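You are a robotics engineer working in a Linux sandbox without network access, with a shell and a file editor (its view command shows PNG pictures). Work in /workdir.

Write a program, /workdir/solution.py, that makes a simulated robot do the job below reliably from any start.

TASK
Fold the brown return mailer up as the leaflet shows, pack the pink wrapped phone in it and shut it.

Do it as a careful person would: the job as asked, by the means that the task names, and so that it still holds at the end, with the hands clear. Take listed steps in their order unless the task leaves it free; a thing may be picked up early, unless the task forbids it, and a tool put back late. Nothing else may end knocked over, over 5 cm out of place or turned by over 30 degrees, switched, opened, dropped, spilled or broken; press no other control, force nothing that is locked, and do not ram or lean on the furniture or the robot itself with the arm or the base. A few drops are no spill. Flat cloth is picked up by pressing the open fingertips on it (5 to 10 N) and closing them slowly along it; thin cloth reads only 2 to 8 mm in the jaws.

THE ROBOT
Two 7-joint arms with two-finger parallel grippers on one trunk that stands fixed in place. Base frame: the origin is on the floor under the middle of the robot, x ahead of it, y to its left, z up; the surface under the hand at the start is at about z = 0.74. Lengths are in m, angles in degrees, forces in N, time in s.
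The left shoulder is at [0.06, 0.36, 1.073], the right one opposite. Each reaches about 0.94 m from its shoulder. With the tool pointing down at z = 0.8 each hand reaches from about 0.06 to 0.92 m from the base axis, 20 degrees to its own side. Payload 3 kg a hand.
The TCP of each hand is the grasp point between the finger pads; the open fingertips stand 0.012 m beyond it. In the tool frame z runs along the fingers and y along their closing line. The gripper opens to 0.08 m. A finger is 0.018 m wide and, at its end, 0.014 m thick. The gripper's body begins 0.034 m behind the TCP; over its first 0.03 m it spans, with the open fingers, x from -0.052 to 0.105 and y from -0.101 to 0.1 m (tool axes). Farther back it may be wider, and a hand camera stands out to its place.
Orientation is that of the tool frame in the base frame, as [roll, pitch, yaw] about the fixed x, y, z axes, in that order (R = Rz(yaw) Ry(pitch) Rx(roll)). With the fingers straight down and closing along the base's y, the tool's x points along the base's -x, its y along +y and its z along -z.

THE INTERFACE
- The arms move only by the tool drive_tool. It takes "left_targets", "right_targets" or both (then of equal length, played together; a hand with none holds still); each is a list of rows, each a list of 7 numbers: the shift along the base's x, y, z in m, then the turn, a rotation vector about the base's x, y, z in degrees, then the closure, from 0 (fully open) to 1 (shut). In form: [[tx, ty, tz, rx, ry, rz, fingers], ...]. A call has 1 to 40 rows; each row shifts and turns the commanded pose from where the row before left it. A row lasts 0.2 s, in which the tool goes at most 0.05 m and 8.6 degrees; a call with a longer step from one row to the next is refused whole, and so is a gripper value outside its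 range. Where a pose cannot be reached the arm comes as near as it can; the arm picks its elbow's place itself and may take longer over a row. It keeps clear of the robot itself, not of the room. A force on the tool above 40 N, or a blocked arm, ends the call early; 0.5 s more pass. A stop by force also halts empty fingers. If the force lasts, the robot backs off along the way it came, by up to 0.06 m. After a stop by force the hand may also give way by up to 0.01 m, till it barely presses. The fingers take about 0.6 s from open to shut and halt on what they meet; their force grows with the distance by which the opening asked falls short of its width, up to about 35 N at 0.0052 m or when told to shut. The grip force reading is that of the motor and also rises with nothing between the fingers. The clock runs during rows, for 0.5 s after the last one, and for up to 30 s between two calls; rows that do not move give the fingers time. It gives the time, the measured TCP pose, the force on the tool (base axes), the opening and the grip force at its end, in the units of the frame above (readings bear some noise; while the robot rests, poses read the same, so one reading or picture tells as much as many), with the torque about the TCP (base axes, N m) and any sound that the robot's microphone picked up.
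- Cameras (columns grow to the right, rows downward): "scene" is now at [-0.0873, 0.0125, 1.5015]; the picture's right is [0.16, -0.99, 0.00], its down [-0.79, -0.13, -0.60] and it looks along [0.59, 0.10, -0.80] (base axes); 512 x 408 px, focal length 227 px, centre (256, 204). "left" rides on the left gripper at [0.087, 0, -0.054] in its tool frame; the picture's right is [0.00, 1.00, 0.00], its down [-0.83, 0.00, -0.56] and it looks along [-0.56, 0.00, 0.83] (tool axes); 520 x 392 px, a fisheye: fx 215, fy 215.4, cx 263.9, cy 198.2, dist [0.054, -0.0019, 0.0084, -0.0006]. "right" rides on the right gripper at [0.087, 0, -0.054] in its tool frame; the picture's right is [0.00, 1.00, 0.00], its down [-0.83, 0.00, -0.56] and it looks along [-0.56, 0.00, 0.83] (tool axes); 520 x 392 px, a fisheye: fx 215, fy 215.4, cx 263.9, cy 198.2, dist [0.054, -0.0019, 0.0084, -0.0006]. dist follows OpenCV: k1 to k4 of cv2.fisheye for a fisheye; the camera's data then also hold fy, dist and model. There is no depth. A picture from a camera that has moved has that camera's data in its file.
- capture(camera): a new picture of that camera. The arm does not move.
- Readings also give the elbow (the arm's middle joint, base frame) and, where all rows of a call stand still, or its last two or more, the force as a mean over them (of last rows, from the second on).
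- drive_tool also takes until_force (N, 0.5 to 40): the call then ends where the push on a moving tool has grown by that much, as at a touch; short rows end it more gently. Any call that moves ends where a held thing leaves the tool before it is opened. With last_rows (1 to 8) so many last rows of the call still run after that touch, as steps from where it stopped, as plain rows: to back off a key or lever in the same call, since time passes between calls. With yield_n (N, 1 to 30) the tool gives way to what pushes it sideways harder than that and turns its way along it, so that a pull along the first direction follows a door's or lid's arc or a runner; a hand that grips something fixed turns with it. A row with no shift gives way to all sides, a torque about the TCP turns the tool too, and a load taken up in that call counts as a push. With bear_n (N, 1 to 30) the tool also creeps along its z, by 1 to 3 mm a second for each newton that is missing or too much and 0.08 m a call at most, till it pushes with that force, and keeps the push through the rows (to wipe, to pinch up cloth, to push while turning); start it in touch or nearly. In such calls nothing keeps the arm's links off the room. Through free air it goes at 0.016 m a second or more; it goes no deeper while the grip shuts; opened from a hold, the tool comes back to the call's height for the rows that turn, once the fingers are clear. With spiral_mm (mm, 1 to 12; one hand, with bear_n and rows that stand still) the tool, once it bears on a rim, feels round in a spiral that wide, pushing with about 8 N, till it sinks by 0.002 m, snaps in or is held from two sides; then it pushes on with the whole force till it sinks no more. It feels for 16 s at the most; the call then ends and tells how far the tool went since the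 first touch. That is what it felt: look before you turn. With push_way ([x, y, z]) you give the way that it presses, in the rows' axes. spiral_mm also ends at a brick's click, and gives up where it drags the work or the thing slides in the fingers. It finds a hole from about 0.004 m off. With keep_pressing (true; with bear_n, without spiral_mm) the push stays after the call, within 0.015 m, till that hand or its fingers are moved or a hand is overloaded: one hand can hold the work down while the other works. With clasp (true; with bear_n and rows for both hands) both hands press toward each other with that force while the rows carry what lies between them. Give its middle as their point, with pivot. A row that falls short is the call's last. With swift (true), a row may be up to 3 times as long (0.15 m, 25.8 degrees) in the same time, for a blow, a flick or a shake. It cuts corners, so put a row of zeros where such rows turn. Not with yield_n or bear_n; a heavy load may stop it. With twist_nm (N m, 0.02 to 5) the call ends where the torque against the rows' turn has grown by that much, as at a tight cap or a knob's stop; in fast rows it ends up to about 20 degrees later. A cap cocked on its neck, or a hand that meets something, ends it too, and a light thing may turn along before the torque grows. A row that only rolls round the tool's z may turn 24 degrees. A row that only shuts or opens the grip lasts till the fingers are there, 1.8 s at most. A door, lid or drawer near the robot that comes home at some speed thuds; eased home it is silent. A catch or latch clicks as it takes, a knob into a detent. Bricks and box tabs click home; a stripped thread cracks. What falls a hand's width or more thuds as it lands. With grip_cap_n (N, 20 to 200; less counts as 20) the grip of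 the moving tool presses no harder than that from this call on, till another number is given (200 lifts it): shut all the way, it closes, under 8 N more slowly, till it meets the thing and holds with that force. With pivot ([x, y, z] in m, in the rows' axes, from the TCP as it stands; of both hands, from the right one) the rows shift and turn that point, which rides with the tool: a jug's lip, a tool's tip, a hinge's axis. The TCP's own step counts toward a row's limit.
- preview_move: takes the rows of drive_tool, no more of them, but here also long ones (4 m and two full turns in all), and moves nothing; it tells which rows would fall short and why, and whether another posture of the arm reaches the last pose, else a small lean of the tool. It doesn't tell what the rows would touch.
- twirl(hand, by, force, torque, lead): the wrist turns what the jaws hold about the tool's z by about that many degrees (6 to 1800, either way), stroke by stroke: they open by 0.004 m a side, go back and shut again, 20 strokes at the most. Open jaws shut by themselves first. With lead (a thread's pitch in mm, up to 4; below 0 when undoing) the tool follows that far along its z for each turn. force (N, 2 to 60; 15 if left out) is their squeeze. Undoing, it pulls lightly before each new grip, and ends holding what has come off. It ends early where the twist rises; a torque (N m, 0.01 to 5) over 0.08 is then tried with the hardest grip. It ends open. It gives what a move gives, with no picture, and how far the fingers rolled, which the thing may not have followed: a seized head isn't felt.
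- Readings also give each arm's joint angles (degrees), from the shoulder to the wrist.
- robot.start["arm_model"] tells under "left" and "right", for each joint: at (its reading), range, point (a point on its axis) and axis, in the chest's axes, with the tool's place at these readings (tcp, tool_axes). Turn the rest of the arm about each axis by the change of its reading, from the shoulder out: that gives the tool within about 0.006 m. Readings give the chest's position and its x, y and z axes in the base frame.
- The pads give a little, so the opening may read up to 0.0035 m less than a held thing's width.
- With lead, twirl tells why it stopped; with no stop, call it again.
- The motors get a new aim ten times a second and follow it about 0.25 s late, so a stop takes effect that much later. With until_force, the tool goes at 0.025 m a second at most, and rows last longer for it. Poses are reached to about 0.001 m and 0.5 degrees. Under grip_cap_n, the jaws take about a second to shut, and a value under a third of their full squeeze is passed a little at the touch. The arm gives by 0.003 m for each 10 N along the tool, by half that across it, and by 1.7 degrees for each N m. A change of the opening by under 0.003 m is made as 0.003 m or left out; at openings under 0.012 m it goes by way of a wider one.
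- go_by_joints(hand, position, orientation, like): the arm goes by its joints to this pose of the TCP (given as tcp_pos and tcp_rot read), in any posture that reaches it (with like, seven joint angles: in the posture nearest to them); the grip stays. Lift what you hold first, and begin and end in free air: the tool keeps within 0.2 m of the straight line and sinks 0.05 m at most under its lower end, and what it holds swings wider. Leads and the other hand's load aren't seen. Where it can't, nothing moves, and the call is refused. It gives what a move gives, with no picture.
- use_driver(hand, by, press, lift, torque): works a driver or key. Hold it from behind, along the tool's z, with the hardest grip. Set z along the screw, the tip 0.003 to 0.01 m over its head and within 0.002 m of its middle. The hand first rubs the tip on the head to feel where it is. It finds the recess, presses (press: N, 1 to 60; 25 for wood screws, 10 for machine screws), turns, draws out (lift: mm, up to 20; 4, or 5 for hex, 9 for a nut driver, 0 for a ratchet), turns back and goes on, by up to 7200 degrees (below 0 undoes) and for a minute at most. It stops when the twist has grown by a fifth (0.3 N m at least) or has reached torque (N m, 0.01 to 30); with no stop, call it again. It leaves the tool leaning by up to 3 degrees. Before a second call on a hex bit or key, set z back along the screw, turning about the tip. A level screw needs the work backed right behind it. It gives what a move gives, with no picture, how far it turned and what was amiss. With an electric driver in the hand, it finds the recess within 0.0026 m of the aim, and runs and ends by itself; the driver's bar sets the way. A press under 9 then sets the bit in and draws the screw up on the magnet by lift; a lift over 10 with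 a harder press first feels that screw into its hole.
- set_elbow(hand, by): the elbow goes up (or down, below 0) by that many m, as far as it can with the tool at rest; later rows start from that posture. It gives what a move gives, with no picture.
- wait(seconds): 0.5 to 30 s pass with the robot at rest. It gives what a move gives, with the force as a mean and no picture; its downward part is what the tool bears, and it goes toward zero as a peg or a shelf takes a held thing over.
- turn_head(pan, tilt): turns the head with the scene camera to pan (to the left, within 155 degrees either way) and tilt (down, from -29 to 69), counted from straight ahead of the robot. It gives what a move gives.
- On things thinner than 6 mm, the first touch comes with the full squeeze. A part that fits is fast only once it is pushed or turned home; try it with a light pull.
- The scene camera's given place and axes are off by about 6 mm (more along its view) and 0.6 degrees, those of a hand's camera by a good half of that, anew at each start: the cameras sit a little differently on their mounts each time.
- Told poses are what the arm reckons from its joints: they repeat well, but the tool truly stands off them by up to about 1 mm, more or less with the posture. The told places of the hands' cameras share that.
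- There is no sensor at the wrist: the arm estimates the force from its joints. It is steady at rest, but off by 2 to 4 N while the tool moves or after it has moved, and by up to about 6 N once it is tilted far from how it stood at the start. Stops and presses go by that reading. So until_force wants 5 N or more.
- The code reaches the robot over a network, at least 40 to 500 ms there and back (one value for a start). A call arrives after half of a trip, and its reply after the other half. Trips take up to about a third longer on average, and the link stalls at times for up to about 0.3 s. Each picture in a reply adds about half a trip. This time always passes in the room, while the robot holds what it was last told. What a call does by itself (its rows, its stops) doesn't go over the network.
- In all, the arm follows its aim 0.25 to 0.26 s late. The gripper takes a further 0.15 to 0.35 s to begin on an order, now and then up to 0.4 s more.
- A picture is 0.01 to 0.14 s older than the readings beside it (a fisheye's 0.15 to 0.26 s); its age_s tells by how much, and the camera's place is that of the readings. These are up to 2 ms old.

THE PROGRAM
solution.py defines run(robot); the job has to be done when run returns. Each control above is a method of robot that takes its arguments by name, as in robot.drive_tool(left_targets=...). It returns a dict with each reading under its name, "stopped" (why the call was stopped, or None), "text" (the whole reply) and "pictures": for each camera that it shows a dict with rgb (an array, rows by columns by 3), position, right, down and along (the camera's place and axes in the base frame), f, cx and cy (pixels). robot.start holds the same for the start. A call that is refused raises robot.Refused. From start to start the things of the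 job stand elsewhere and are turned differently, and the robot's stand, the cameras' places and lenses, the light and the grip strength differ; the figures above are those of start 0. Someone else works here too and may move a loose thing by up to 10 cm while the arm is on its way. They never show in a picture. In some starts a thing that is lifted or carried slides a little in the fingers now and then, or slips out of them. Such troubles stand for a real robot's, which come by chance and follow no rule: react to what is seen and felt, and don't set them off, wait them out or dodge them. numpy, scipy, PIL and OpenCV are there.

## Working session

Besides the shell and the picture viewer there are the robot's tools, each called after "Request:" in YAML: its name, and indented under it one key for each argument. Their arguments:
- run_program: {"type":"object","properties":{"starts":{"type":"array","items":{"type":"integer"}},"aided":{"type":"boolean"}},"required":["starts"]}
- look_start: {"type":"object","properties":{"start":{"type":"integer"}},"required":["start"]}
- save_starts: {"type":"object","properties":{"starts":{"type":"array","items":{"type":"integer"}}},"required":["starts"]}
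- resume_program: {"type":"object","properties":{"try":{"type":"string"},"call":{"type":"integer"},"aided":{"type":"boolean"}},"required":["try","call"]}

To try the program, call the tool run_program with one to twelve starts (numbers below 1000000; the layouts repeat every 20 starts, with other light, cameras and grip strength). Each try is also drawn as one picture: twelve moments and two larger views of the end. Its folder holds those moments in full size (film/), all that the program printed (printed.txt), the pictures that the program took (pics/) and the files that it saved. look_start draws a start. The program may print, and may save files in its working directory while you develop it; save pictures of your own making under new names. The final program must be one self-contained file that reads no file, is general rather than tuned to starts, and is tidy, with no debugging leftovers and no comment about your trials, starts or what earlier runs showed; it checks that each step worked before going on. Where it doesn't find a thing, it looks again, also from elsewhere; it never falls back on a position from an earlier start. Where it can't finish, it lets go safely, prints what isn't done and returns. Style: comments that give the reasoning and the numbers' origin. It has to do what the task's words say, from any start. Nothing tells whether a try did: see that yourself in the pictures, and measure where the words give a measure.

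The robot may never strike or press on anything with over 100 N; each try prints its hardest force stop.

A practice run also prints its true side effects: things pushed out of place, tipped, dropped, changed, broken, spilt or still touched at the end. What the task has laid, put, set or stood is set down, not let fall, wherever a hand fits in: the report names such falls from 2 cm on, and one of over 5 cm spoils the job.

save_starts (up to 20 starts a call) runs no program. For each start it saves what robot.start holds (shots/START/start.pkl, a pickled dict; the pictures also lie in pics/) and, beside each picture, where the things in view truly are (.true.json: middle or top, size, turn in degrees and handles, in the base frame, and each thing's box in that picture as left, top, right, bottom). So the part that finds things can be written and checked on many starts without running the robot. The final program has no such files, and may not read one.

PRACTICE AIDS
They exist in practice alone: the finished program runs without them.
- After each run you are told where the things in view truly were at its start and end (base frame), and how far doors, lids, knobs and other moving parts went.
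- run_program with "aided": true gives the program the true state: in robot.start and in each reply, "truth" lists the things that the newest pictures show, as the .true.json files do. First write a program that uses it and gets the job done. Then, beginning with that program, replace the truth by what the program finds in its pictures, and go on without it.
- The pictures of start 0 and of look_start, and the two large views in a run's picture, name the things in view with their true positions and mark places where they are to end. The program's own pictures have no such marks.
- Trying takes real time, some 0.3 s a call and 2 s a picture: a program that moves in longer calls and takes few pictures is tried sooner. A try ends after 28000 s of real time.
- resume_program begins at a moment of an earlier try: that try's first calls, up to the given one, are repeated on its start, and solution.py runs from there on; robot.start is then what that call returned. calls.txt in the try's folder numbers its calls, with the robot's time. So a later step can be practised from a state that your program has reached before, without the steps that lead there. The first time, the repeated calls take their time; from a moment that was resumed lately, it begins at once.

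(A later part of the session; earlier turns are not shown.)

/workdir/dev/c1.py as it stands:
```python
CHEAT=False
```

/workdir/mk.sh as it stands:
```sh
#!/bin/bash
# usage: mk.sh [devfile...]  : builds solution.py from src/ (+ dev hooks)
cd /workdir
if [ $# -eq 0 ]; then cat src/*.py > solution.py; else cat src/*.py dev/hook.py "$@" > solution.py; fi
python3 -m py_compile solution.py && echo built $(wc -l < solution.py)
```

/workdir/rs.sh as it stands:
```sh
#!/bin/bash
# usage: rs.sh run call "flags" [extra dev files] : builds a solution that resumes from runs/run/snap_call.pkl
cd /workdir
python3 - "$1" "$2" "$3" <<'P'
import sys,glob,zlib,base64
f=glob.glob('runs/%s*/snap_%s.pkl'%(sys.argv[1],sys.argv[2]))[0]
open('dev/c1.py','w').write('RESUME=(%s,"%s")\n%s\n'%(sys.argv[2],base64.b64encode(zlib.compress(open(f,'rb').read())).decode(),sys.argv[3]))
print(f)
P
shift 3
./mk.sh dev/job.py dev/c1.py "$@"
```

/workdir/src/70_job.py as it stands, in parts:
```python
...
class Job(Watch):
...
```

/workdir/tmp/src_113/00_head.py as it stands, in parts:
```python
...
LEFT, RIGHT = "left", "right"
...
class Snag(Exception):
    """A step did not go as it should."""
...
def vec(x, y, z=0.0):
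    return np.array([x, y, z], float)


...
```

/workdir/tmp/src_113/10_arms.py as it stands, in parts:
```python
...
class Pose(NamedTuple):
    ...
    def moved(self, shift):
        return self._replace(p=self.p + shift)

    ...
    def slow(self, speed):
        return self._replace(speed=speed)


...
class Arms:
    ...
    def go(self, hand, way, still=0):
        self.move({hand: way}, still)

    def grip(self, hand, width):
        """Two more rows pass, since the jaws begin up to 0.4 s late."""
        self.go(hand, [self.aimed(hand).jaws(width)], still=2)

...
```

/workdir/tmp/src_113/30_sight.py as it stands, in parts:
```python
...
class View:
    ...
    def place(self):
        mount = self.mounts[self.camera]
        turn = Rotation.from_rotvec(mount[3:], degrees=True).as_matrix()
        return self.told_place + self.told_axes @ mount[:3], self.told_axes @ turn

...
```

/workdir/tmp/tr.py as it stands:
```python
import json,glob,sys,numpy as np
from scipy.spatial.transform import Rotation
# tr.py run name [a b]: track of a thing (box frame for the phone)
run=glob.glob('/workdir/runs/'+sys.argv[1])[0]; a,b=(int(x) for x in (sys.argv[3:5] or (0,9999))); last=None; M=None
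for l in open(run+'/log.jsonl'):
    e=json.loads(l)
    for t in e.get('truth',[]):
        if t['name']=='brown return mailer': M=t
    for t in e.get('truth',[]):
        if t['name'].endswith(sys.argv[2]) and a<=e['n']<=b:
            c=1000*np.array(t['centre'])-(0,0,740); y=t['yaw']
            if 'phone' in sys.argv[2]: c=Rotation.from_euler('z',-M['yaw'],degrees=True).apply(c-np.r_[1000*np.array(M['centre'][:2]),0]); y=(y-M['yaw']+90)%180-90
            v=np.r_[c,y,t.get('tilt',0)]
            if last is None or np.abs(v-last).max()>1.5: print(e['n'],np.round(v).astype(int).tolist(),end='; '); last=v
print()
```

```bash
cd /workdir && grep -n "def grasping" -B3 -A48 src/50_table.py; grep -n "^STEADYING\|^LEADING" -B2 -A1 src/*.py; grep -n "def side_needs" -A28 src/50_table.py; ls runs/118_start2007 | grep snap | sort -t_ -k2 -n | tr '\n' ' '
```

```text
44-    return np.minimum.reduce([LONGEST - length, length - SHORTEST, places[:, 0] - 215, other - 220])
45-
46-
47:def grasping(phone, like):
48-    """Of the two ways round, the one with the camera nearer to like.
49-
50-    Far out, the jaws take the nearer end and the hand leans toward its shoulder: along the phone
51-    till the camera would meet a tray, across it till a finger would meet the table.
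52-    """
53-    along, across, _ = spin(Z, phone.yaw).T
54-    plain = on_phone(phone, along * np.sign(along @ like))
55-    along, across = (way * np.sign(way @ (SHOULDERS[RIGHT] - phone.middle)) for way in (along, across))
56-    for share in np.linspace(0, 1, 11):
57-        lean = spin(np.cross(Z, along), 20 * share) @ spin(np.cross(Z, across), 7 * share)
58-        pose = plain.turned(lean, plain.p).moved(share * (35 * along + 2 * Z))
59-        if stretch(RIGHT, pose) < LONGEST:
60-            break
61-    return pose
62-
63-
64-def within_easy_reach(phone):
65-    return stretch(RIGHT, on_phone(phone, -X)) < LONGEST
66-
67-
68-class Table:
69-    """A map from above, of how far each place is from other things and from the table's edge."""
70-
71-    CELL = 5.0
72-    CORNER, FAR_CORNER = vec(0, -750), vec(1200, 900)
73-
74-    def __init__(self, views, height):
75-        self.shape = tuple(np.round((self.FAR_CORNER - self.CORNER) / self.CELL).astype(int)[1::-1] + 1)
76-        self.cells = block_points(self.CORNER, self.FAR_CORNER, self.CELL).reshape(*self.shape, 3)
77-        places = self.cells + Z * height
78-        # A thing hides the table behind it from one camera, but seldom from all.
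79-        blue = np.zeros(self.shape, bool)
80-        for view in views:
81-            blue |= view.sample(np.where(view.hidden, 1, view.brown), view.pixels(places), 1.0) < 0.25
82-        blue = ndimage.binary_opening(blue, np.ones((3, 3)))
83-        labels, count = ndimage.label(blue)
84-        if not count:
85-            raise Snag("the table is not found")
86-        sizes = np.bincount(labels[blue])
87-        top = np.argwhere(sizes[labels] * blue > 0.05 * sizes.max())[:, ::-1].astype(np.int32)
88-        self.top = cv2.fillConvexPoly(np.zeros(self.shape, np.uint8), cv2.convexHull(top), 1) > 0
89-        self.inside = self.signed_distance(self.top)
90-        self.things = ~blue & (self.inside > 15)  # the edge itself is ragged in the pictures
91-
92-    def signed_distance(self, mask):
93-        return (ndimage.distance_transform_edt(mask) - ndimage.distance_transform_edt(~mask)) * self.CELL
94-
95-    def index(self, points):
src/40_poses.py-134-
src/40_poses.py-135-
src/40_poses.py:136:STEADYING = on_front_wall(-58, 36, 31, 44)  # leans out of the way of the hand with the phone
src/40_poses.py:137:LEADING = on_front_wall(-30, 4, 31, 36)  # beside the notch; the inner finger stays over the phone
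src/40_poses.py-138-
150:def side_needs(yaw):
151-    """Folding the ears and side walls and packing, the front wall facing the robot."""
152-    hands = [(RIGHT, on_phone(Phone(vec(0, 0), 0), X)), (LEFT, LEADING)]
153-    for side in SIDES:
154-        worker, holder = hand_at(side), hand_at(-side)
155-        hands += [(worker, under_side(side, 16).moved(side * 25 * X)), (worker, raising_side(side, 22).moved(side * 15 * X)),
156-                  (worker, behind_lid(side, 135, 162)), (holder, ear_hold(side)), (holder, on_front_wall(-56 * side, 27, 27, 48))]
157-        for wall in (-1, 1):
158-            hands += [(worker, at_ear(side, wall, *at, 85)) for at in ((58, -20), (33, -20), (58, 46))]
159-            hands += [(worker, past_ear(side, wall, 34, 20))]
160-    card = np.vstack([block_points(vec(-191, -55), vec(191, 55), 20),
161-                      block_points(vec(-116, 150, 140), vec(116, 150, 140), 20)])  # the lid, pushed back
162-    return Needs(yaw, card, hands, [vec(x, y) for x in (-160, 160) for y in (-60, 60)])
163-
164-
165-def lid_needs():
166-    """Creasing the wings and the tuck flap, and shutting the lid."""
167-    hands = [(LEFT, LEADING), (RIGHT, on_tuck(30, 45).moved(-50 * Y)), (LEFT, hooking(LEFT, 30).moved(30 * Y))]
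168-    hands += [(hand_at(side), folding_wing(side, -20, 24).moved(side * 40 * X)) for side in SIDES]
169-    hands += [(LEFT, on_lid_top(1, -35, 60, 50)), (RIGHT, on_lid_top(-1, -15, 60, 50))]
170-    card = block_points(vec(-96, -55), vec(96, 55), 20)
171-    return Needs(-90, card, hands, [vec(x, y) for x in (-70, 70) for y in (-50, 45)])
172-
173-
174-def touch_needs(yaw):
175-    """The ways in which both hands can touch the flat blank, side by side."""
176-    choices = []
177-    for pair in (((0, -40), (0, 180)), ((-120, 0), (120, 0)), ((-120, 0), (60, 160)), ((120, 0), (-60, 160)),
178-                 ((-115, -70), (115, 70)), ((115, -70), (-115, 70))):
snap_33.pkl snap_53.pkl snap_75.pkl snap_92.pkl snap_123.pkl snap_153.pkl snap_178.pkl snap_217.pkl snap_248.pkl snap_295.pkl snap_336.pkl snap_367.pkl snap_392.pkl snap_423.pkl snap_454.pkl snap_487.pkl 
```

```bash
cd /workdir && cat > dev/drop.py <<'E'
_lay=Job.lay_phone
def lay_phone(self,way,place):
    if len(way)>3 and not getattr(self,'dropped',0):
        self.dropped=1; arms=self.arms
        k,pt=DROP
        arms.go(RIGHT,[p.slow(20) for p in way[:k]]+[place.moved(vec(*pt)).slow(20)])
        arms.grip(RIGHT,70); arms.grip(RIGHT,0)
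        raise Snag('test drop')
    _lay(self,way,place)
Job.lay_phone=lay_phone
E
./rs.sh 118_start2007 336 "STOP=10; DROP=(-4,(12,-105,53))" dev/drop.py
```

```text
runs/118_start2007/snap_336.pkl
built 2183
```

Request:
resume_program:
  try: "118_start2007"
  call: 336
  aided: true

```text
start 2007: the program ran to its end; ended at 880 s after 88 calls; force stops 2, the hardest at 45 N; side effects: none; picture: runs/119_start2007/film.png
truly, at the start (base frame, m): brown return mailer middle [0.462, 0.134, 0.741], turned -22.0 degrees; pink wrapped phone middle [0.508, -0.071, 0.751], turned 84.0 degrees; brown return mailer inside top [0.463, 0.137, 0.743], turned -22.0 degrees; brown return mailer tuck flap middle [0.541, 0.333, 0.741], turned to -0.0 degrees (shut 90.0, open 0.0); brown return mailer lid middle [0.516, 0.27, 0.741], turned to -0.0 degrees (shut 90.0, open 0.0); brown return mailer left lid wing middle [0.426, 0.307, 0.741], turned to 0.0 degrees (shut 90.0, open 0.0); brown return mailer right lid wing middle [0.607, 0.235, 0.741], turned to 0.0 degrees (shut 90.0, open 0.0); brown return mailer back wall middle [0.489, 0.203, 0.741], turned to -0.0 degrees (shut 90.0, open 0.0); leaflet middle [0.765, 0.195, 0.873], turned -97.0 degrees; brown return mailer left back ear middle [0.385, 0.243, 0.741], turned to 0.0 degrees (shut 90.0, open 0.0); brown return mailer right back ear middle [0.592, 0.16, 0.741], turned to 0.0 degrees (shut 90.0, open 0.0); tape dispenser middle [0.86, -0.18, 0.776], turned -98.0 degrees; red front shell middle [0.514, -0.268, 0.751], turned -90.0 degrees; brown return mailer right front ear middle [0.539, 0.025, 0.741], turned to -0.0 degrees (shut 90.0, open 0.0); brown return mailer right inner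 wall middle [0.617, 0.072, 0.741], turned to 0.0 degrees (shut 90.0, open 0.0); brown return mailer right wall top middle [0.593, 0.081, 0.741], turned to 0.0 degrees (shut 90.0, open 0.0)
truly, at the end (base frame, m): brown return mailer middle [0.567, 0.161, 0.741], turned -53.0 degrees; pink wrapped phone middle [0.674, -0.089, 0.751], turned 90.0 degrees; brown return mailer inside top [0.57, 0.164, 0.743], turned -53.0 degrees; brown return mailer left lid wing middle [0.55, 0.271, 0.838], turned to -0.5 degrees (shut 90.0, open 0.0); brown return mailer tuck flap middle [0.611, 0.195, 0.905], turned to 0.7 degrees (shut 90.0, open 0.0); brown return mailer left inner wall middle [0.507, 0.239, 0.787], turned to 61.5 degrees (shut 90.0, open 0.0); brown return mailer left wall top middle [0.494, 0.257, 0.78], turned to 56.7 degrees (shut 90.0, open 0.0); brown return mailer lid middle [0.609, 0.194, 0.836], turned to -0.5 degrees (shut 90.0, open 0.0); brown return mailer left back ear middle [0.535, 0.252, 0.763], turned to 85.6 degrees (shut 90.0, open 0.0); brown return mailer left outer wall middle [0.501, 0.247, 0.759], turned to 51.2 degrees (shut 90.0, open 0.0); brown return mailer left front ear middle [0.489, 0.216, 0.762], turned to 87.7 degrees (shut 90.0, open 0.0); brown return mailer right wall top middle [0.622, 0.09, 0.786], turned to 92.1 degrees (shut 90.0, open 0.0); brown return mailer front wall middle [0.526, 0.13, 0.764], turned to 91.4 degrees (shut 90.0, open 0.0); brown return mailer right lid wing middle [0.669, 0.116, 0.838], turned to -0.3 degrees (shut 90.0, open 0.0); brown return mailer right inner wall middle [0.619, 0.093, 0.765], turned to 86.9 degrees (shut 90.0, open 0.0); brown return mailer right outer wall middle [0.624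, 0.087, 0.764], turned to 89.4 degrees (shut 90.0, open 0.0)
truly, parts that move: brown return mailer tuck flap turns from 90 (shut) to 0 (open) degrees: -0 at the start, -0 to 1.5 on the way, 0.7 at the end; brown return mailer lid turns from 90 (shut) to 0 (open) degrees: -0 at the start, -1.5 to 7.6 on the way, -0.5 at the end; brown return mailer left lid wing turns from 90 (shut) to 0 (open) degrees: 0 at the start, -0.5 to 0 on the way, -0.5 at the end; brown return mailer right lid wing turns from 90 (shut) to 0 (open) degrees: 0 at the start, -0.3 to 0.2 on the way, -0.3 at the end; brown return mailer back wall turns from 90 (shut) to 0 (open) degrees: -0 at the start, -0 to 146.3 on the way, 89 at the end; brown return mailer left back ear turns from 90 (shut) to 0 (open) degrees: 0 at the start, -24.2 to 161.9 on the way, 85.6 at the end; brown return mailer right back ear turns from 90 (shut) to 0 (open) degrees: 0 at the start, -24.2 to 162.3 on the way, 89.4 at the end; brown return mailer right front ear turns from 90 (shut) to 0 (open) degrees: -0 at the start, -27.7 to 169.5 on the way, 89.4 at the end
Trying again to pack the phone: test drop
 10:n365 479,151,-94  s0.73 Lout=91/52 Ltop=90/57 Linn=90/62;Trying again to pack the phone: stopped in row 6 (right hand): the force on the tool passed its limit at 44 N (the readings are from after the stop); the commanded pose is now the measured one
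 10:n382 482,152,-93  s0.75 Lout=90/52 Ltop=90/57 Linn=90/62;Trying again to pack the phone: stopped in row 6 (right hand): the force on the tool passed its limit at 45 N (the readings are from after the stop); the commanded pose is now the measured one
 10:n399 483,152,-94  s0.75 Lout=90/52 Ltop=90/57 Linn=90/62;  look failed the mailer is not to be seen where it should be
NOT DONE pack the phone the mailer is not to be seen where it should be
```

```bash
cd /workdir && python3 tmp/lg.py 119_start2007 0 48 | grep -v go_b | cut -c1-210; python3 tmp/tr.py 119_start2007 "wrapped phone"
```

```text
0 star 721 l:-160,15,220 F-1,-1,0 w80 r:159,15,222 F-3,-2,0 w80  Ltop=71 Rtop=92 Lout=89 Linn=105 Rout=89 Lbear=89 Rinn=87 Rbear=89 Lfear=89 | 477,140,-90 taken
3 driv 727 l:-66,-54,220 F-1,-0,2 w44 r:159,15,222 F-2,-2,2 w80  fwall=88 | 477,140,-90
4 driv 729 l:-66,-54,110 F0,-2,-1 w44 r:159,15,222 F-4,-2,-1 w80  bwall=88 Rfear=89 | 477,140,-90
8 driv 733 l:-66,-52,40 F-1,-2,2 w44 r:159,15,222 F-2,-2,-1 w80  | 477,140,-90
9 driv 736 l:-66,-53,41 F-1,-2,1 w3  | 477,140,-90
10 driv 738 l:-66,-53,41 F-1,-1,2 w3 r:197,102,221 F-2,-3,0 w80  | 477,140,-90
11 driv 740 l:-66,-53,41 F-1,-1,1 w3 r:235,189,222 F-1,-2,1 w80  Linn=80 Ltop=60 Lout=84 | 477,140,-90
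12 driv 742 l:-66,-53,41 F-2,-1,0 w3 r:235,188,99 F-2,-1,0 w80  | 477,140,-90
13 driv 743 r:237,190,97 F-2,-1,0 w80  | 477,140,-90
15 driv 746 l:-66,-53,41 F-2,-0,1 w3 r:236,190,22 F-2,-3,0 w80  | 477,140,-90
16 driv 749 r:236,190,22 F-2,-2,0 w56  | 477,140,-90
17 driv 750 l:-66,-53,41 F-3,-1,3 w3 r:236,189,54 F-4,-1,-1 w56  | 477,140,-90
18 driv 757 l:-65,-53,41 F-2,2,0 w3 r:23,-105,78 F-1,-2,-2 w56  | 477,141,-90
19 driv 759 l:-66,-53,41 F-2,1,0 w3 r:22,-104,78 F-0,-1,-1 w69  | 477,140,-90
20 driv 761 l:-66,-53,41 F-2,2,0 w3 r:22,-104,78 F-0,-1,-1 w0  | 477,140,-90
21 driv 763 l:-62,-59,41 F-1,2,1 w17 r:28,-107,78 F-0,-1,-1 w0  Linn=77 | 481,142,-92
22 driv 766 l:-85,-61,220 F0,1,0 w17 r:37,-105,78 F-3,-1,-2 w0  Linn=62 Lout=52 | 479,150,-93
23 driv 768 l:-85,-61,220 F-0,0,0 w17 r:37,-105,78 F-3,-1,-2 w14  | 479,150,-93
24 driv 771 l:-85,-61,220 F-1,-2,0 w17 r:38,-105,220 F-2,-2,1 w14  Ltop=57 | 479,150,-93
25 driv 773 l:-118,-23,220 F-0,-1,-1 w80 r:103,-37,221 F-1,-1,-1 w80  | 479,150,-93
26 driv 775 l:-150,14,220 F0,1,0 w80 r:169,31,220 F-2,-1,-2 w80  | 479,150,-93
31 driv 782 l:-151,14,220 F0,-2,1 w80 r:110,-34,221 F-1,-0,2 w80  | 479,150,-93
32 driv 784 l:-151,13,220 F0,-1,2 w80 r:52,-100,221 F-4,0,-0 w80  | 479,150,-93
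33 driv 786 l:-151,14,220 F1,-2,3 w80 r:52,-100,97 F-2,-2,0 w80  | 479,150,-93
35 driv 788 l:-151,14,220 F-0,-1,1 w80 r:52,-100,220 F-2,-1,0 w80  | 479,150,-93
36 driv 790 l:-151,14,220 F0,-1,1 w80 r:37,-102,220 F-2,-1,-1 w80  | 479,150,-93
37 driv 792 l:-151,14,220 F1,-1,1 w80 r:37,-103,98 F-2,-0,-0 w80  | 479,150,-93
39 driv 795 l:-150,10,220 F-1,-2,0 w80 r:38,-100,56 F-4,1,1 w80  fwall=92 | 480,151,-94 stopped in row 6 (right hand): the force on the tool passed its limit at 44 N (the readings are from after the stop); the 
40 driv 796 l:-150,12,220 F1,-0,1 w80 r:37,-101,55 F1,-2,7 w80  | 481,151,-93
41 driv 799 l:-150,12,220 F0,-2,-0 w80 r:38,-105,217 F-1,-0,-1 w80  | 481,151,-93
42 driv 801 l:-155,8,220 F2,-1,1 w80 r:99,-43,218 F-2,-1,-0 w80  | 481,151,-93
43 driv 803 l:-159,4,219 F0,1,3 w80 r:161,20,218 F-1,-0,-1 w80  | 481,151,-93
47 driv 808 l:-159,4,219 F1,-0,-1 w80 r:107,-41,218 F-1,-2,0 w80  | 481,151,-93
48 driv 809 l:-159,4,219 F-0,-1,0 w80 r:54,-102,217 F-0,-0,-0 w80  | 481,151,-93
0 [228, 189, 11, 0, 0]; 17 [228, 189, 44, 0, 0]; 18 [14, -105, 68, 0, 0]; 19 [14, -103, 11, 3, 0]; 21 [20, -106, 11, 5, 0]; 22 [29, -104, 11, 6, 0]; 39 [32, -104, 11, 7, 0]; 40 [31, -106, 11, 6, 0]; 72 [28, -119, 11, 4, 0]; 74 [28, -120, 43, 4, 0]; 75 [264, -65, 42, -37, 0]; 76 [264, -65, 11, -37, 0]; 
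```

View /workdir/runs/119_start2007/film.png

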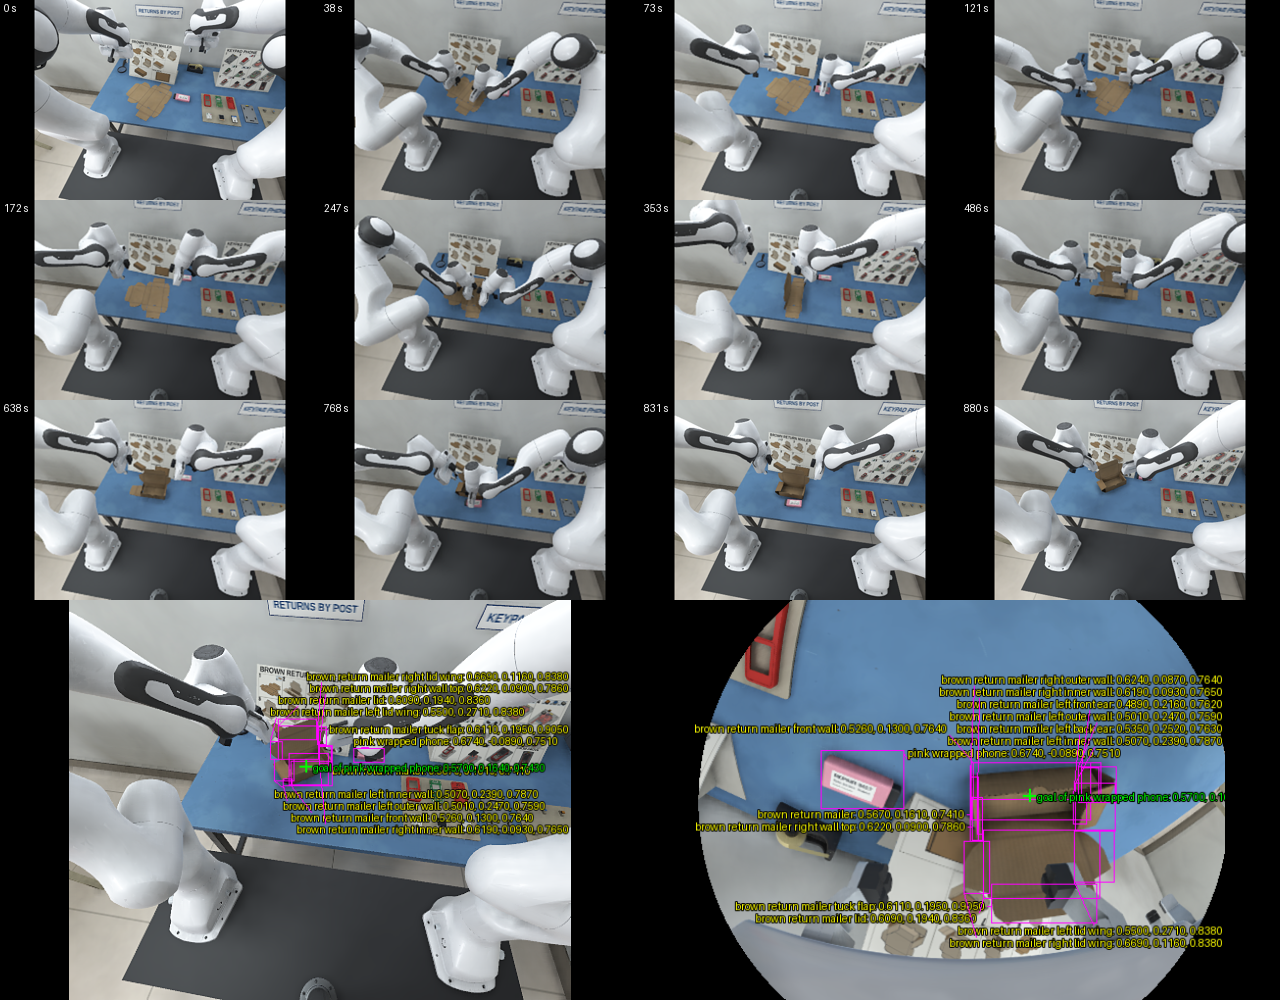

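```bash
cd /workdir && sed -n 95,158p src/20_card.py; sed -n 1,45p src/50_table.py; sed -n 95,149p src/50_table.py; grep -n "def plan_parking" -A22 src/50_table.py
```

```text
MOVES = np.array([[crease in lineage(name) for crease in CREASES] for name in PANELS])


def flat_blank(x, y, yaw, z):
    """A state of the mailer: its pose and each crease's angle."""
    return dict(dict.fromkeys(CREASES, 0.0), x=x, y=y, z=z, yaw=yaw)


def panel_frames(state):
    """Origins and axes of all panels in the base frame."""
    frames = {None: (vec(state["x"], state["y"], state["z"] + HALF_CARD), spin(Z, state["yaw"]))}
    for name, panel in PANELS.items():
        origin, axes = frames[panel.parent]
        a, b = panel.way, state[name]
        bend = np.array([[cos(a), -sin(a) * cos(b), sin(a) * sin(b)],
                         [sin(a), cos(a) * cos(b), -cos(a) * sin(b)],
                         [0, sin(b), cos(b)]])
        frames[name] = (origin + axes @ vec(*panel.crease), axes @ bend)
    origins, axes = zip(*(frames[name] for name in PANELS))
    return np.array(origins), np.array(axes)


def on_panel(state, name, u, v):
    """A point of a panel, in the box frame."""
    origins, axes = panel_frames(dict(state, x=0, y=0, z=0, yaw=0))
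    index = list(PANELS).index(name)
    return origins[index] + axes[index] @ vec(u, v)


def rim(state):
    """The rim samples in the base frame, with their tangents and their panels' normals."""
    origins, axes = panel_frames(state)
    own = axes[RIM_OWNER]
    return (origins[RIM_OWNER] + np.einsum("nij,nj->ni", own, RIM_PLACE),
            np.einsum("nij,nj->ni", own, RIM_TANGENT), own[:, :, 2])


def hand_blocks(width):
    """A hand as blocks (low corner, high corner) in its tool frame."""
    half = width / 2
    blocks = [((-32, -102, -100), (32, 102, -44)), ((-22, -102, -44), (22, 102, -34)),  # body
              ((-52, -17, -83), (-26, 17, -42)),  # the box opposite the camera
              ((-50, -50, -270), (50, 50, -100)),  # wrist
              ((-9, half, -6), (9, half + 14, TIP)), ((-9, -half - 14, -6), (9, -half, TIP)),
              ((-11, half + 2, -34), (11, half + 26, -6)), ((-11, -half - 26, -34), (11, -half - 2, -6)),
              ((30, -18, -80), (105, 18, -44))]  # camera; must stay last
    return np.array(blocks, float)


def block_points(low, high, spacing):
    lines = [np.linspace(a, b, int(np.ceil((b - a) / spacing)) + 1) for a, b in zip(low, high)]
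    return np.stack(np.meshgrid(*lines), axis=-1).reshape(-1, 3)


def hand_points(pose):
    return np.vstack([block_points(*block, 35) for block in hand_blocks(pose.w)]) @ pose.R.T + pose.p


def lowest(points, cell=15):
    """Of the points over each cell of the table, the lowest."""
    points = points[np.argsort(points[:, 2])]
    return points[np.unique(np.floor(points[:, :2] / cell), axis=0, return_index=True)[1]]


# ---------------------------------------------------------------------------------------------
# The table: where there is room, and how to get the blank there
# ---------------------------------------------------------------------------------------------

BLANK_MIDDLE = vec(0, 50)  # of the smallest circle round the flat blank; its weight acts near it
BLANK = lowest(rim(flat_blank(0, 0, 0, 0))[0], 20)
SHORTEST, LONGEST = 207, 700  # from shoulder to wrist, by the range of the elbow joint


class Needs(NamedTuple):
    """What a stretch of work takes, in the box frame."""

    yaw: float
    card: np.ndarray  # points that the card will occupy
    hands: list  # (hand, pose) at their farthest
    borne: list  # places that need the table under them

    def points(self):
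        return lowest(np.vstack([self.card] + [hand_points(pose) for _, pose in self.hands])) @ spin(Z, self.yaw).T

    def cramp(self, origins):
        """How far a wrist comes within 255 mm of its shoulder; at about 235 it would meet it."""
        near = [np.linalg.norm(wrist(hand, pose.turned(spin(Z, self.yaw)), origins)[:, :2], axis=1)
                for hand, pose in self.hands]
        return np.maximum(255 - np.min(near, axis=0), 0)


def wrist(hand, pose, origins=0):
    """From the shoulder to the wrist's centre, 207 mm behind the TCP and 88 mm off the tool's axis."""
    flange = origins + pose.p - 207 * pose.R[:, 2] - SHOULDERS[hand]
    radial = flange - np.multiply.outer(flange @ pose.R[:, 2], pose.R[:, 2])
    return flange - 88 * radial / np.linalg.norm(radial, axis=-1, keepdims=True).clip(88)


def stretch(hand, pose, origins=0):
    return np.linalg.norm(wrist(hand, pose, origins), axis=-1)


def arm_margin(hand, pose, origins):
    """How far a pose, shifted by each origin, is within what the arm can do."""
    length, places = stretch(hand, pose, origins), origins + pose.p
    # The robot keeps its TCP over 215 mm ahead of its own axis, and as far from the other shoulder.
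    other = np.linalg.norm((places - SHOULDERS[hand] * (1, -1, 1))[:, :2], axis=1)
    return np.minimum.reduce([LONGEST - length, length - SHORTEST, places[:, 0] - 215, other - 220])

    def index(self, points):
        cell = np.round((points[..., :2] - self.CORNER[:2]) / self.CELL).astype(int)
        return np.clip(cell[..., 1], 0, self.shape[0] - 1), np.clip(cell[..., 0], 0, self.shape[1] - 1)

    def distance_from(self, points):
        clear = np.ones(self.shape, bool)
        clear[self.index(points)] = False
        return ndimage.distance_transform_edt(clear) * self.CELL

    def disregard(self, outlines, margin):
        """Take things of the job, given by convex outlines, off the map."""
        mask = np.zeros(self.shape, np.uint8)
        for outline in outlines:
            cv2.fillConvexPoly(mask, cv2.convexHull(np.column_stack(self.index(outline)[::-1]).astype(np.int32)), 1)
        self.things &= ndimage.distance_transform_edt(mask == 0) * self.CELL > margin
        labels, _ = ndimage.label(self.things)
        self.things &= np.bincount(labels.ravel())[labels] > 12  # smaller specks are glints and fringes
        self.room = self.signed_distance(~self.things)
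        # What stands tall, like a leaflet, hides the table up to its far edge. The rest are trays.
        at_far_edge = self.things & (self.inside[self.index(self.cells + 45 * X)] < 0)
        self.headroom = self.signed_distance(~(np.isin(labels, labels[at_far_edge]) & self.things))

    def margin(self, needs, origins):
        """The least clearance, support or reach to spare, with the box frame at each origin."""
        points, turn = needs.points(), spin(Z, needs.yaw)
        cells, height = self.index(origins[:, None] + points), points[:, 2]
        # Trays are under 30 mm high. Easels are under 280, and lean back by over 0.3 of their height.
        margins = [np.maximum(self.room[cells], height - 30).min(1),
                   np.maximum(self.headroom[cells] + 0.3 * height, height - 280).min(1)]
        margins += [self.inside[self.index(origins + turn @ place)] for place in needs.borne]
        margins += [arm_margin(hand, pose.turned(turn), origins) for hand, pose in needs.hands]
        return np.min(margins, axis=0)

    def best_spot(self, choices, liked, reach=200):
        """The needs and the origin that leave most room; at a tie, the first choice, near liked."""
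        origins = liked + square(reach, 10)
        margin = np.array([self.margin(needs, origins) for needs in choices])
        toll = [0.4 * needs.cramp(origins) + 2 * rank for rank, needs in enumerate(choices)]
        merit = np.minimum(margin, 18) - toll - 0.04 * np.linalg.norm(origins - liked, axis=1)
        choice, place = np.unravel_index(merit.argmax(), merit.shape)
        if margin[choice, place] < -5:
            raise Snag("there is no room on the table to work")
        return choices[choice], origins[place]


def wall_needs():
    """Raising the front and back walls, the lid pointing to the robot's left."""
    hands = [(RIGHT, on_front(20).moved(-25 * Y)), (LEFT, on_back(5).moved(25 * Y)), (RIGHT, BACK_HOLD),
             (RIGHT, prising(0, 0)), (LEFT, on_back(125))]
    # The side flaps sweep a circle when the blank is turned afterwards.
    circle = np.array([spin(Z, -angle) @ vec(x, y) for angle in range(0, 91, 6)
                       for x in (-187, 187) for y in (-46, 46)])
    return Needs(0, np.vstack([BLANK, circle]), hands, [vec(-160, -50), vec(-160, 50), vec(0, 100), vec(60, -60)])


244:def plan_parking(table, phone, swept):
245-    """The nearest place for the phone off the swept ground, where the right hand can get at it."""
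246-    away = table.distance_from(swept)
247-    origins = phone.middle + square(400, 10)
248-    best = None
249-    for yaw in range(150, 301, 30):  # the hand's camera toward the robot or its right
250-        lying = Phone(vec(0, 0), 0)
251-        needs = Needs(yaw, lying.outline(), [(RIGHT, on_phone(lying, X))], [vec(-70, 0), vec(70, 0)])
252-        gap = away[table.index(origins[:, None] + Phone(vec(0, 0), yaw).outline())].min(1)
253-        # On the robot's left half it would lie under the other arm, once that steadies the box.
254-        margin = np.minimum.reduce([table.margin(needs, origins), gap - 10, -origins[:, 1]])
255-        way = np.linalg.norm(origins - phone.middle, axis=1) + 2 * abs(wrap(2 * (yaw - phone.yaw)))
256-        merit = np.minimum(margin, 20) - 0.3 * needs.cramp(origins) - 0.02 * way
257-        if best is None or merit.max() > best[0]:
258-            best = merit.max(), margin[merit.argmax()], Phone(origins[merit.argmax()], yaw)
259-    if best[1] < 0:
260-        raise Snag("there is no room to put the phone aside")
261-    return best[2]
262-
263-
```

```bash
cd /workdir; ls; wc -l src/*.py; cat mk.sh; diff -r src tmp/src_113 | head -150
```

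```text
__pycache__
dev
mk.sh
pics
rs.sh
runs
shots
solution.py
src
start0
tmp
    64 src/00_head.py
   238 src/10_arms.py
   158 src/20_card.py
   324 src/30_sight.py
   227 src/40_poses.py
   263 src/50_table.py
   249 src/60_watch.py
   533 src/70_job.py
     9 src/90_run.py
  2065 total
#!/bin/bash
# usage: mk.sh [devfile...]  : builds solution.py from src/ (+ dev hooks)
cd /workdir
if [ $# -eq 0 ]; then cat src/*.py > solution.py; else cat src/*.py dev/hook.py "$@" > solution.py; fi
python3 -m py_compile solution.py && echo built $(wc -l < solution.py)
diff -r src/70_job.py tmp/src_113/70_job.py
8a9
> WING_HOLD_TIME = 17
26a28
>         self.pinched = set()  # the sides whose wing was felt flat on the lid
443c445
<         return self.box[named("wing", side)] > 60 and (side != SIDES[-1] or self.box["tuck"] > 45)
---
>         return side in self.pinched and self.box[named("wing", side)] > 65
446,449c448
<         """One hand holds the lid upright; the other folds the wing round and pinches it flat.
< 
<         While the last wing is pinched, the first hand is free to fold the tuck flap.
<         """
---
>         """One hand holds the lid upright; the other folds the wing round and pinches it flat."""
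454c453
<         with_tuck, wide = side == SIDES[-1], 60 if self.box["tuck"] < 20 else OPEN
---
>         with_tuck = side == SIDES[-1] and self.box["tuck"] < 45
456,458c455,457
<         self.approach({holder: on_lid_top(side, lid, wide, 60), worker: behind.moved(vec(110 * side, -30, 40))})
<         self.expect({named("wing", side): 95, "lid": -12, "tuck": 60 * with_tuck})
<         arms.go(holder, [on_lid_top(side, lid, wide).slow(12)])
---
>         self.approach({holder: on_lid_top(side, lid, 60, 60), worker: behind.moved(vec(110 * side, -30, 40))})
>         self.expect({named("wing", side): 100, "lid": -10, **({"tuck": 60} if with_tuck else {})})
>         arms.go(holder, [on_lid_top(side, lid, 60).slow(12)])
466c465,469
<                 + [at_wing(side, vec(side * x, -out), width) for x, out, width in ((52, 15, 24), (50, 14, 19))])
---
>                 + [at_wing(side, vec(side * x, -out), width) for x, out, width in ((52, 15, 24), (50, 12, 16))])
>         arms.go(worker, [at_wing(side, vec(side * 50, -4.5), 6).jaws(0)], still=3)
>         begun = arms.reply["t"]
>         if 3 * HALF_CARD < arms.width(worker) < 5 * HALF_CARD:  # two layers of card
>             self.pinched.add(side)
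469,471d471
<         # Two seconds of pinching, in one call, make the wing keep 95 degrees; ten would make 103.
<         pinch, eased = at_wing(side, vec(side * 50, -4.5), 6).jaws(0), at_wing(side, vec(side * 50, -15.5), 17)
<         pinching = [pinch] * 10 + [pinch.jaws(eased.w), eased]
473,475c473,474
<             self.fold_tuck(side, pinching)
<         else:
<             arms.go(worker, pinching)
---
>             self.fold_tuck(side)
>         arms.wait(np.clip(WING_HOLD_TIME - (arms.reply["t"] - begun), 0.5, 30))
480,486c479,485
<     def fold_tuck(self, side, pinching):
<         """Round to where it will keep 60 degrees, while the other hand's pinch holds the lid."""
<         hand, behind, free = hand_at(-side), folding_tuck(side, -35, 33), folding_tuck(side, 90.5, 31)
<         self.arms.go(hand, [behind.moved(Z * 30), behind])
<         round_to = ((0, 32), (25, 32), (48, 33), (68, 38), (90, 45), (103, 31), (115, 31), (125, 31))
<         wait_for_jaws = [behind] * 3
<         self.arms.move({hand: wait_for_jaws + [folding_tuck(side, *at) for at in round_to], hand_at(side): pinching})
---
>     def fold_tuck(self, side):
>         """While the other hand's pinch on the wing holds the lid."""
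>         hand, behind = hand_at(-side), folding_tuck(side, -18, 33)
>         round_to = [folding_tuck(side, angle, np.interp(angle, (40, 60, 90), (32, 35, 45))) for angle in range(-10, 91, 10)]
>         self.arms.go(hand, [behind.moved(Z * 25), behind] + round_to
>                      + [folding_tuck(side, angle, 31) for angle in range(100, 126, 5)], still=2)
>         free = folding_tuck(side, 90.5, 31)
506c505
<         self.expect({"lid": 91, "tuck": 90, **{named("wing", side): 95 for side in SIDES}})
---
>         self.expect({"lid": 91, "tuck": 90, **{named("wing", side): 100 for side in SIDES}})
```

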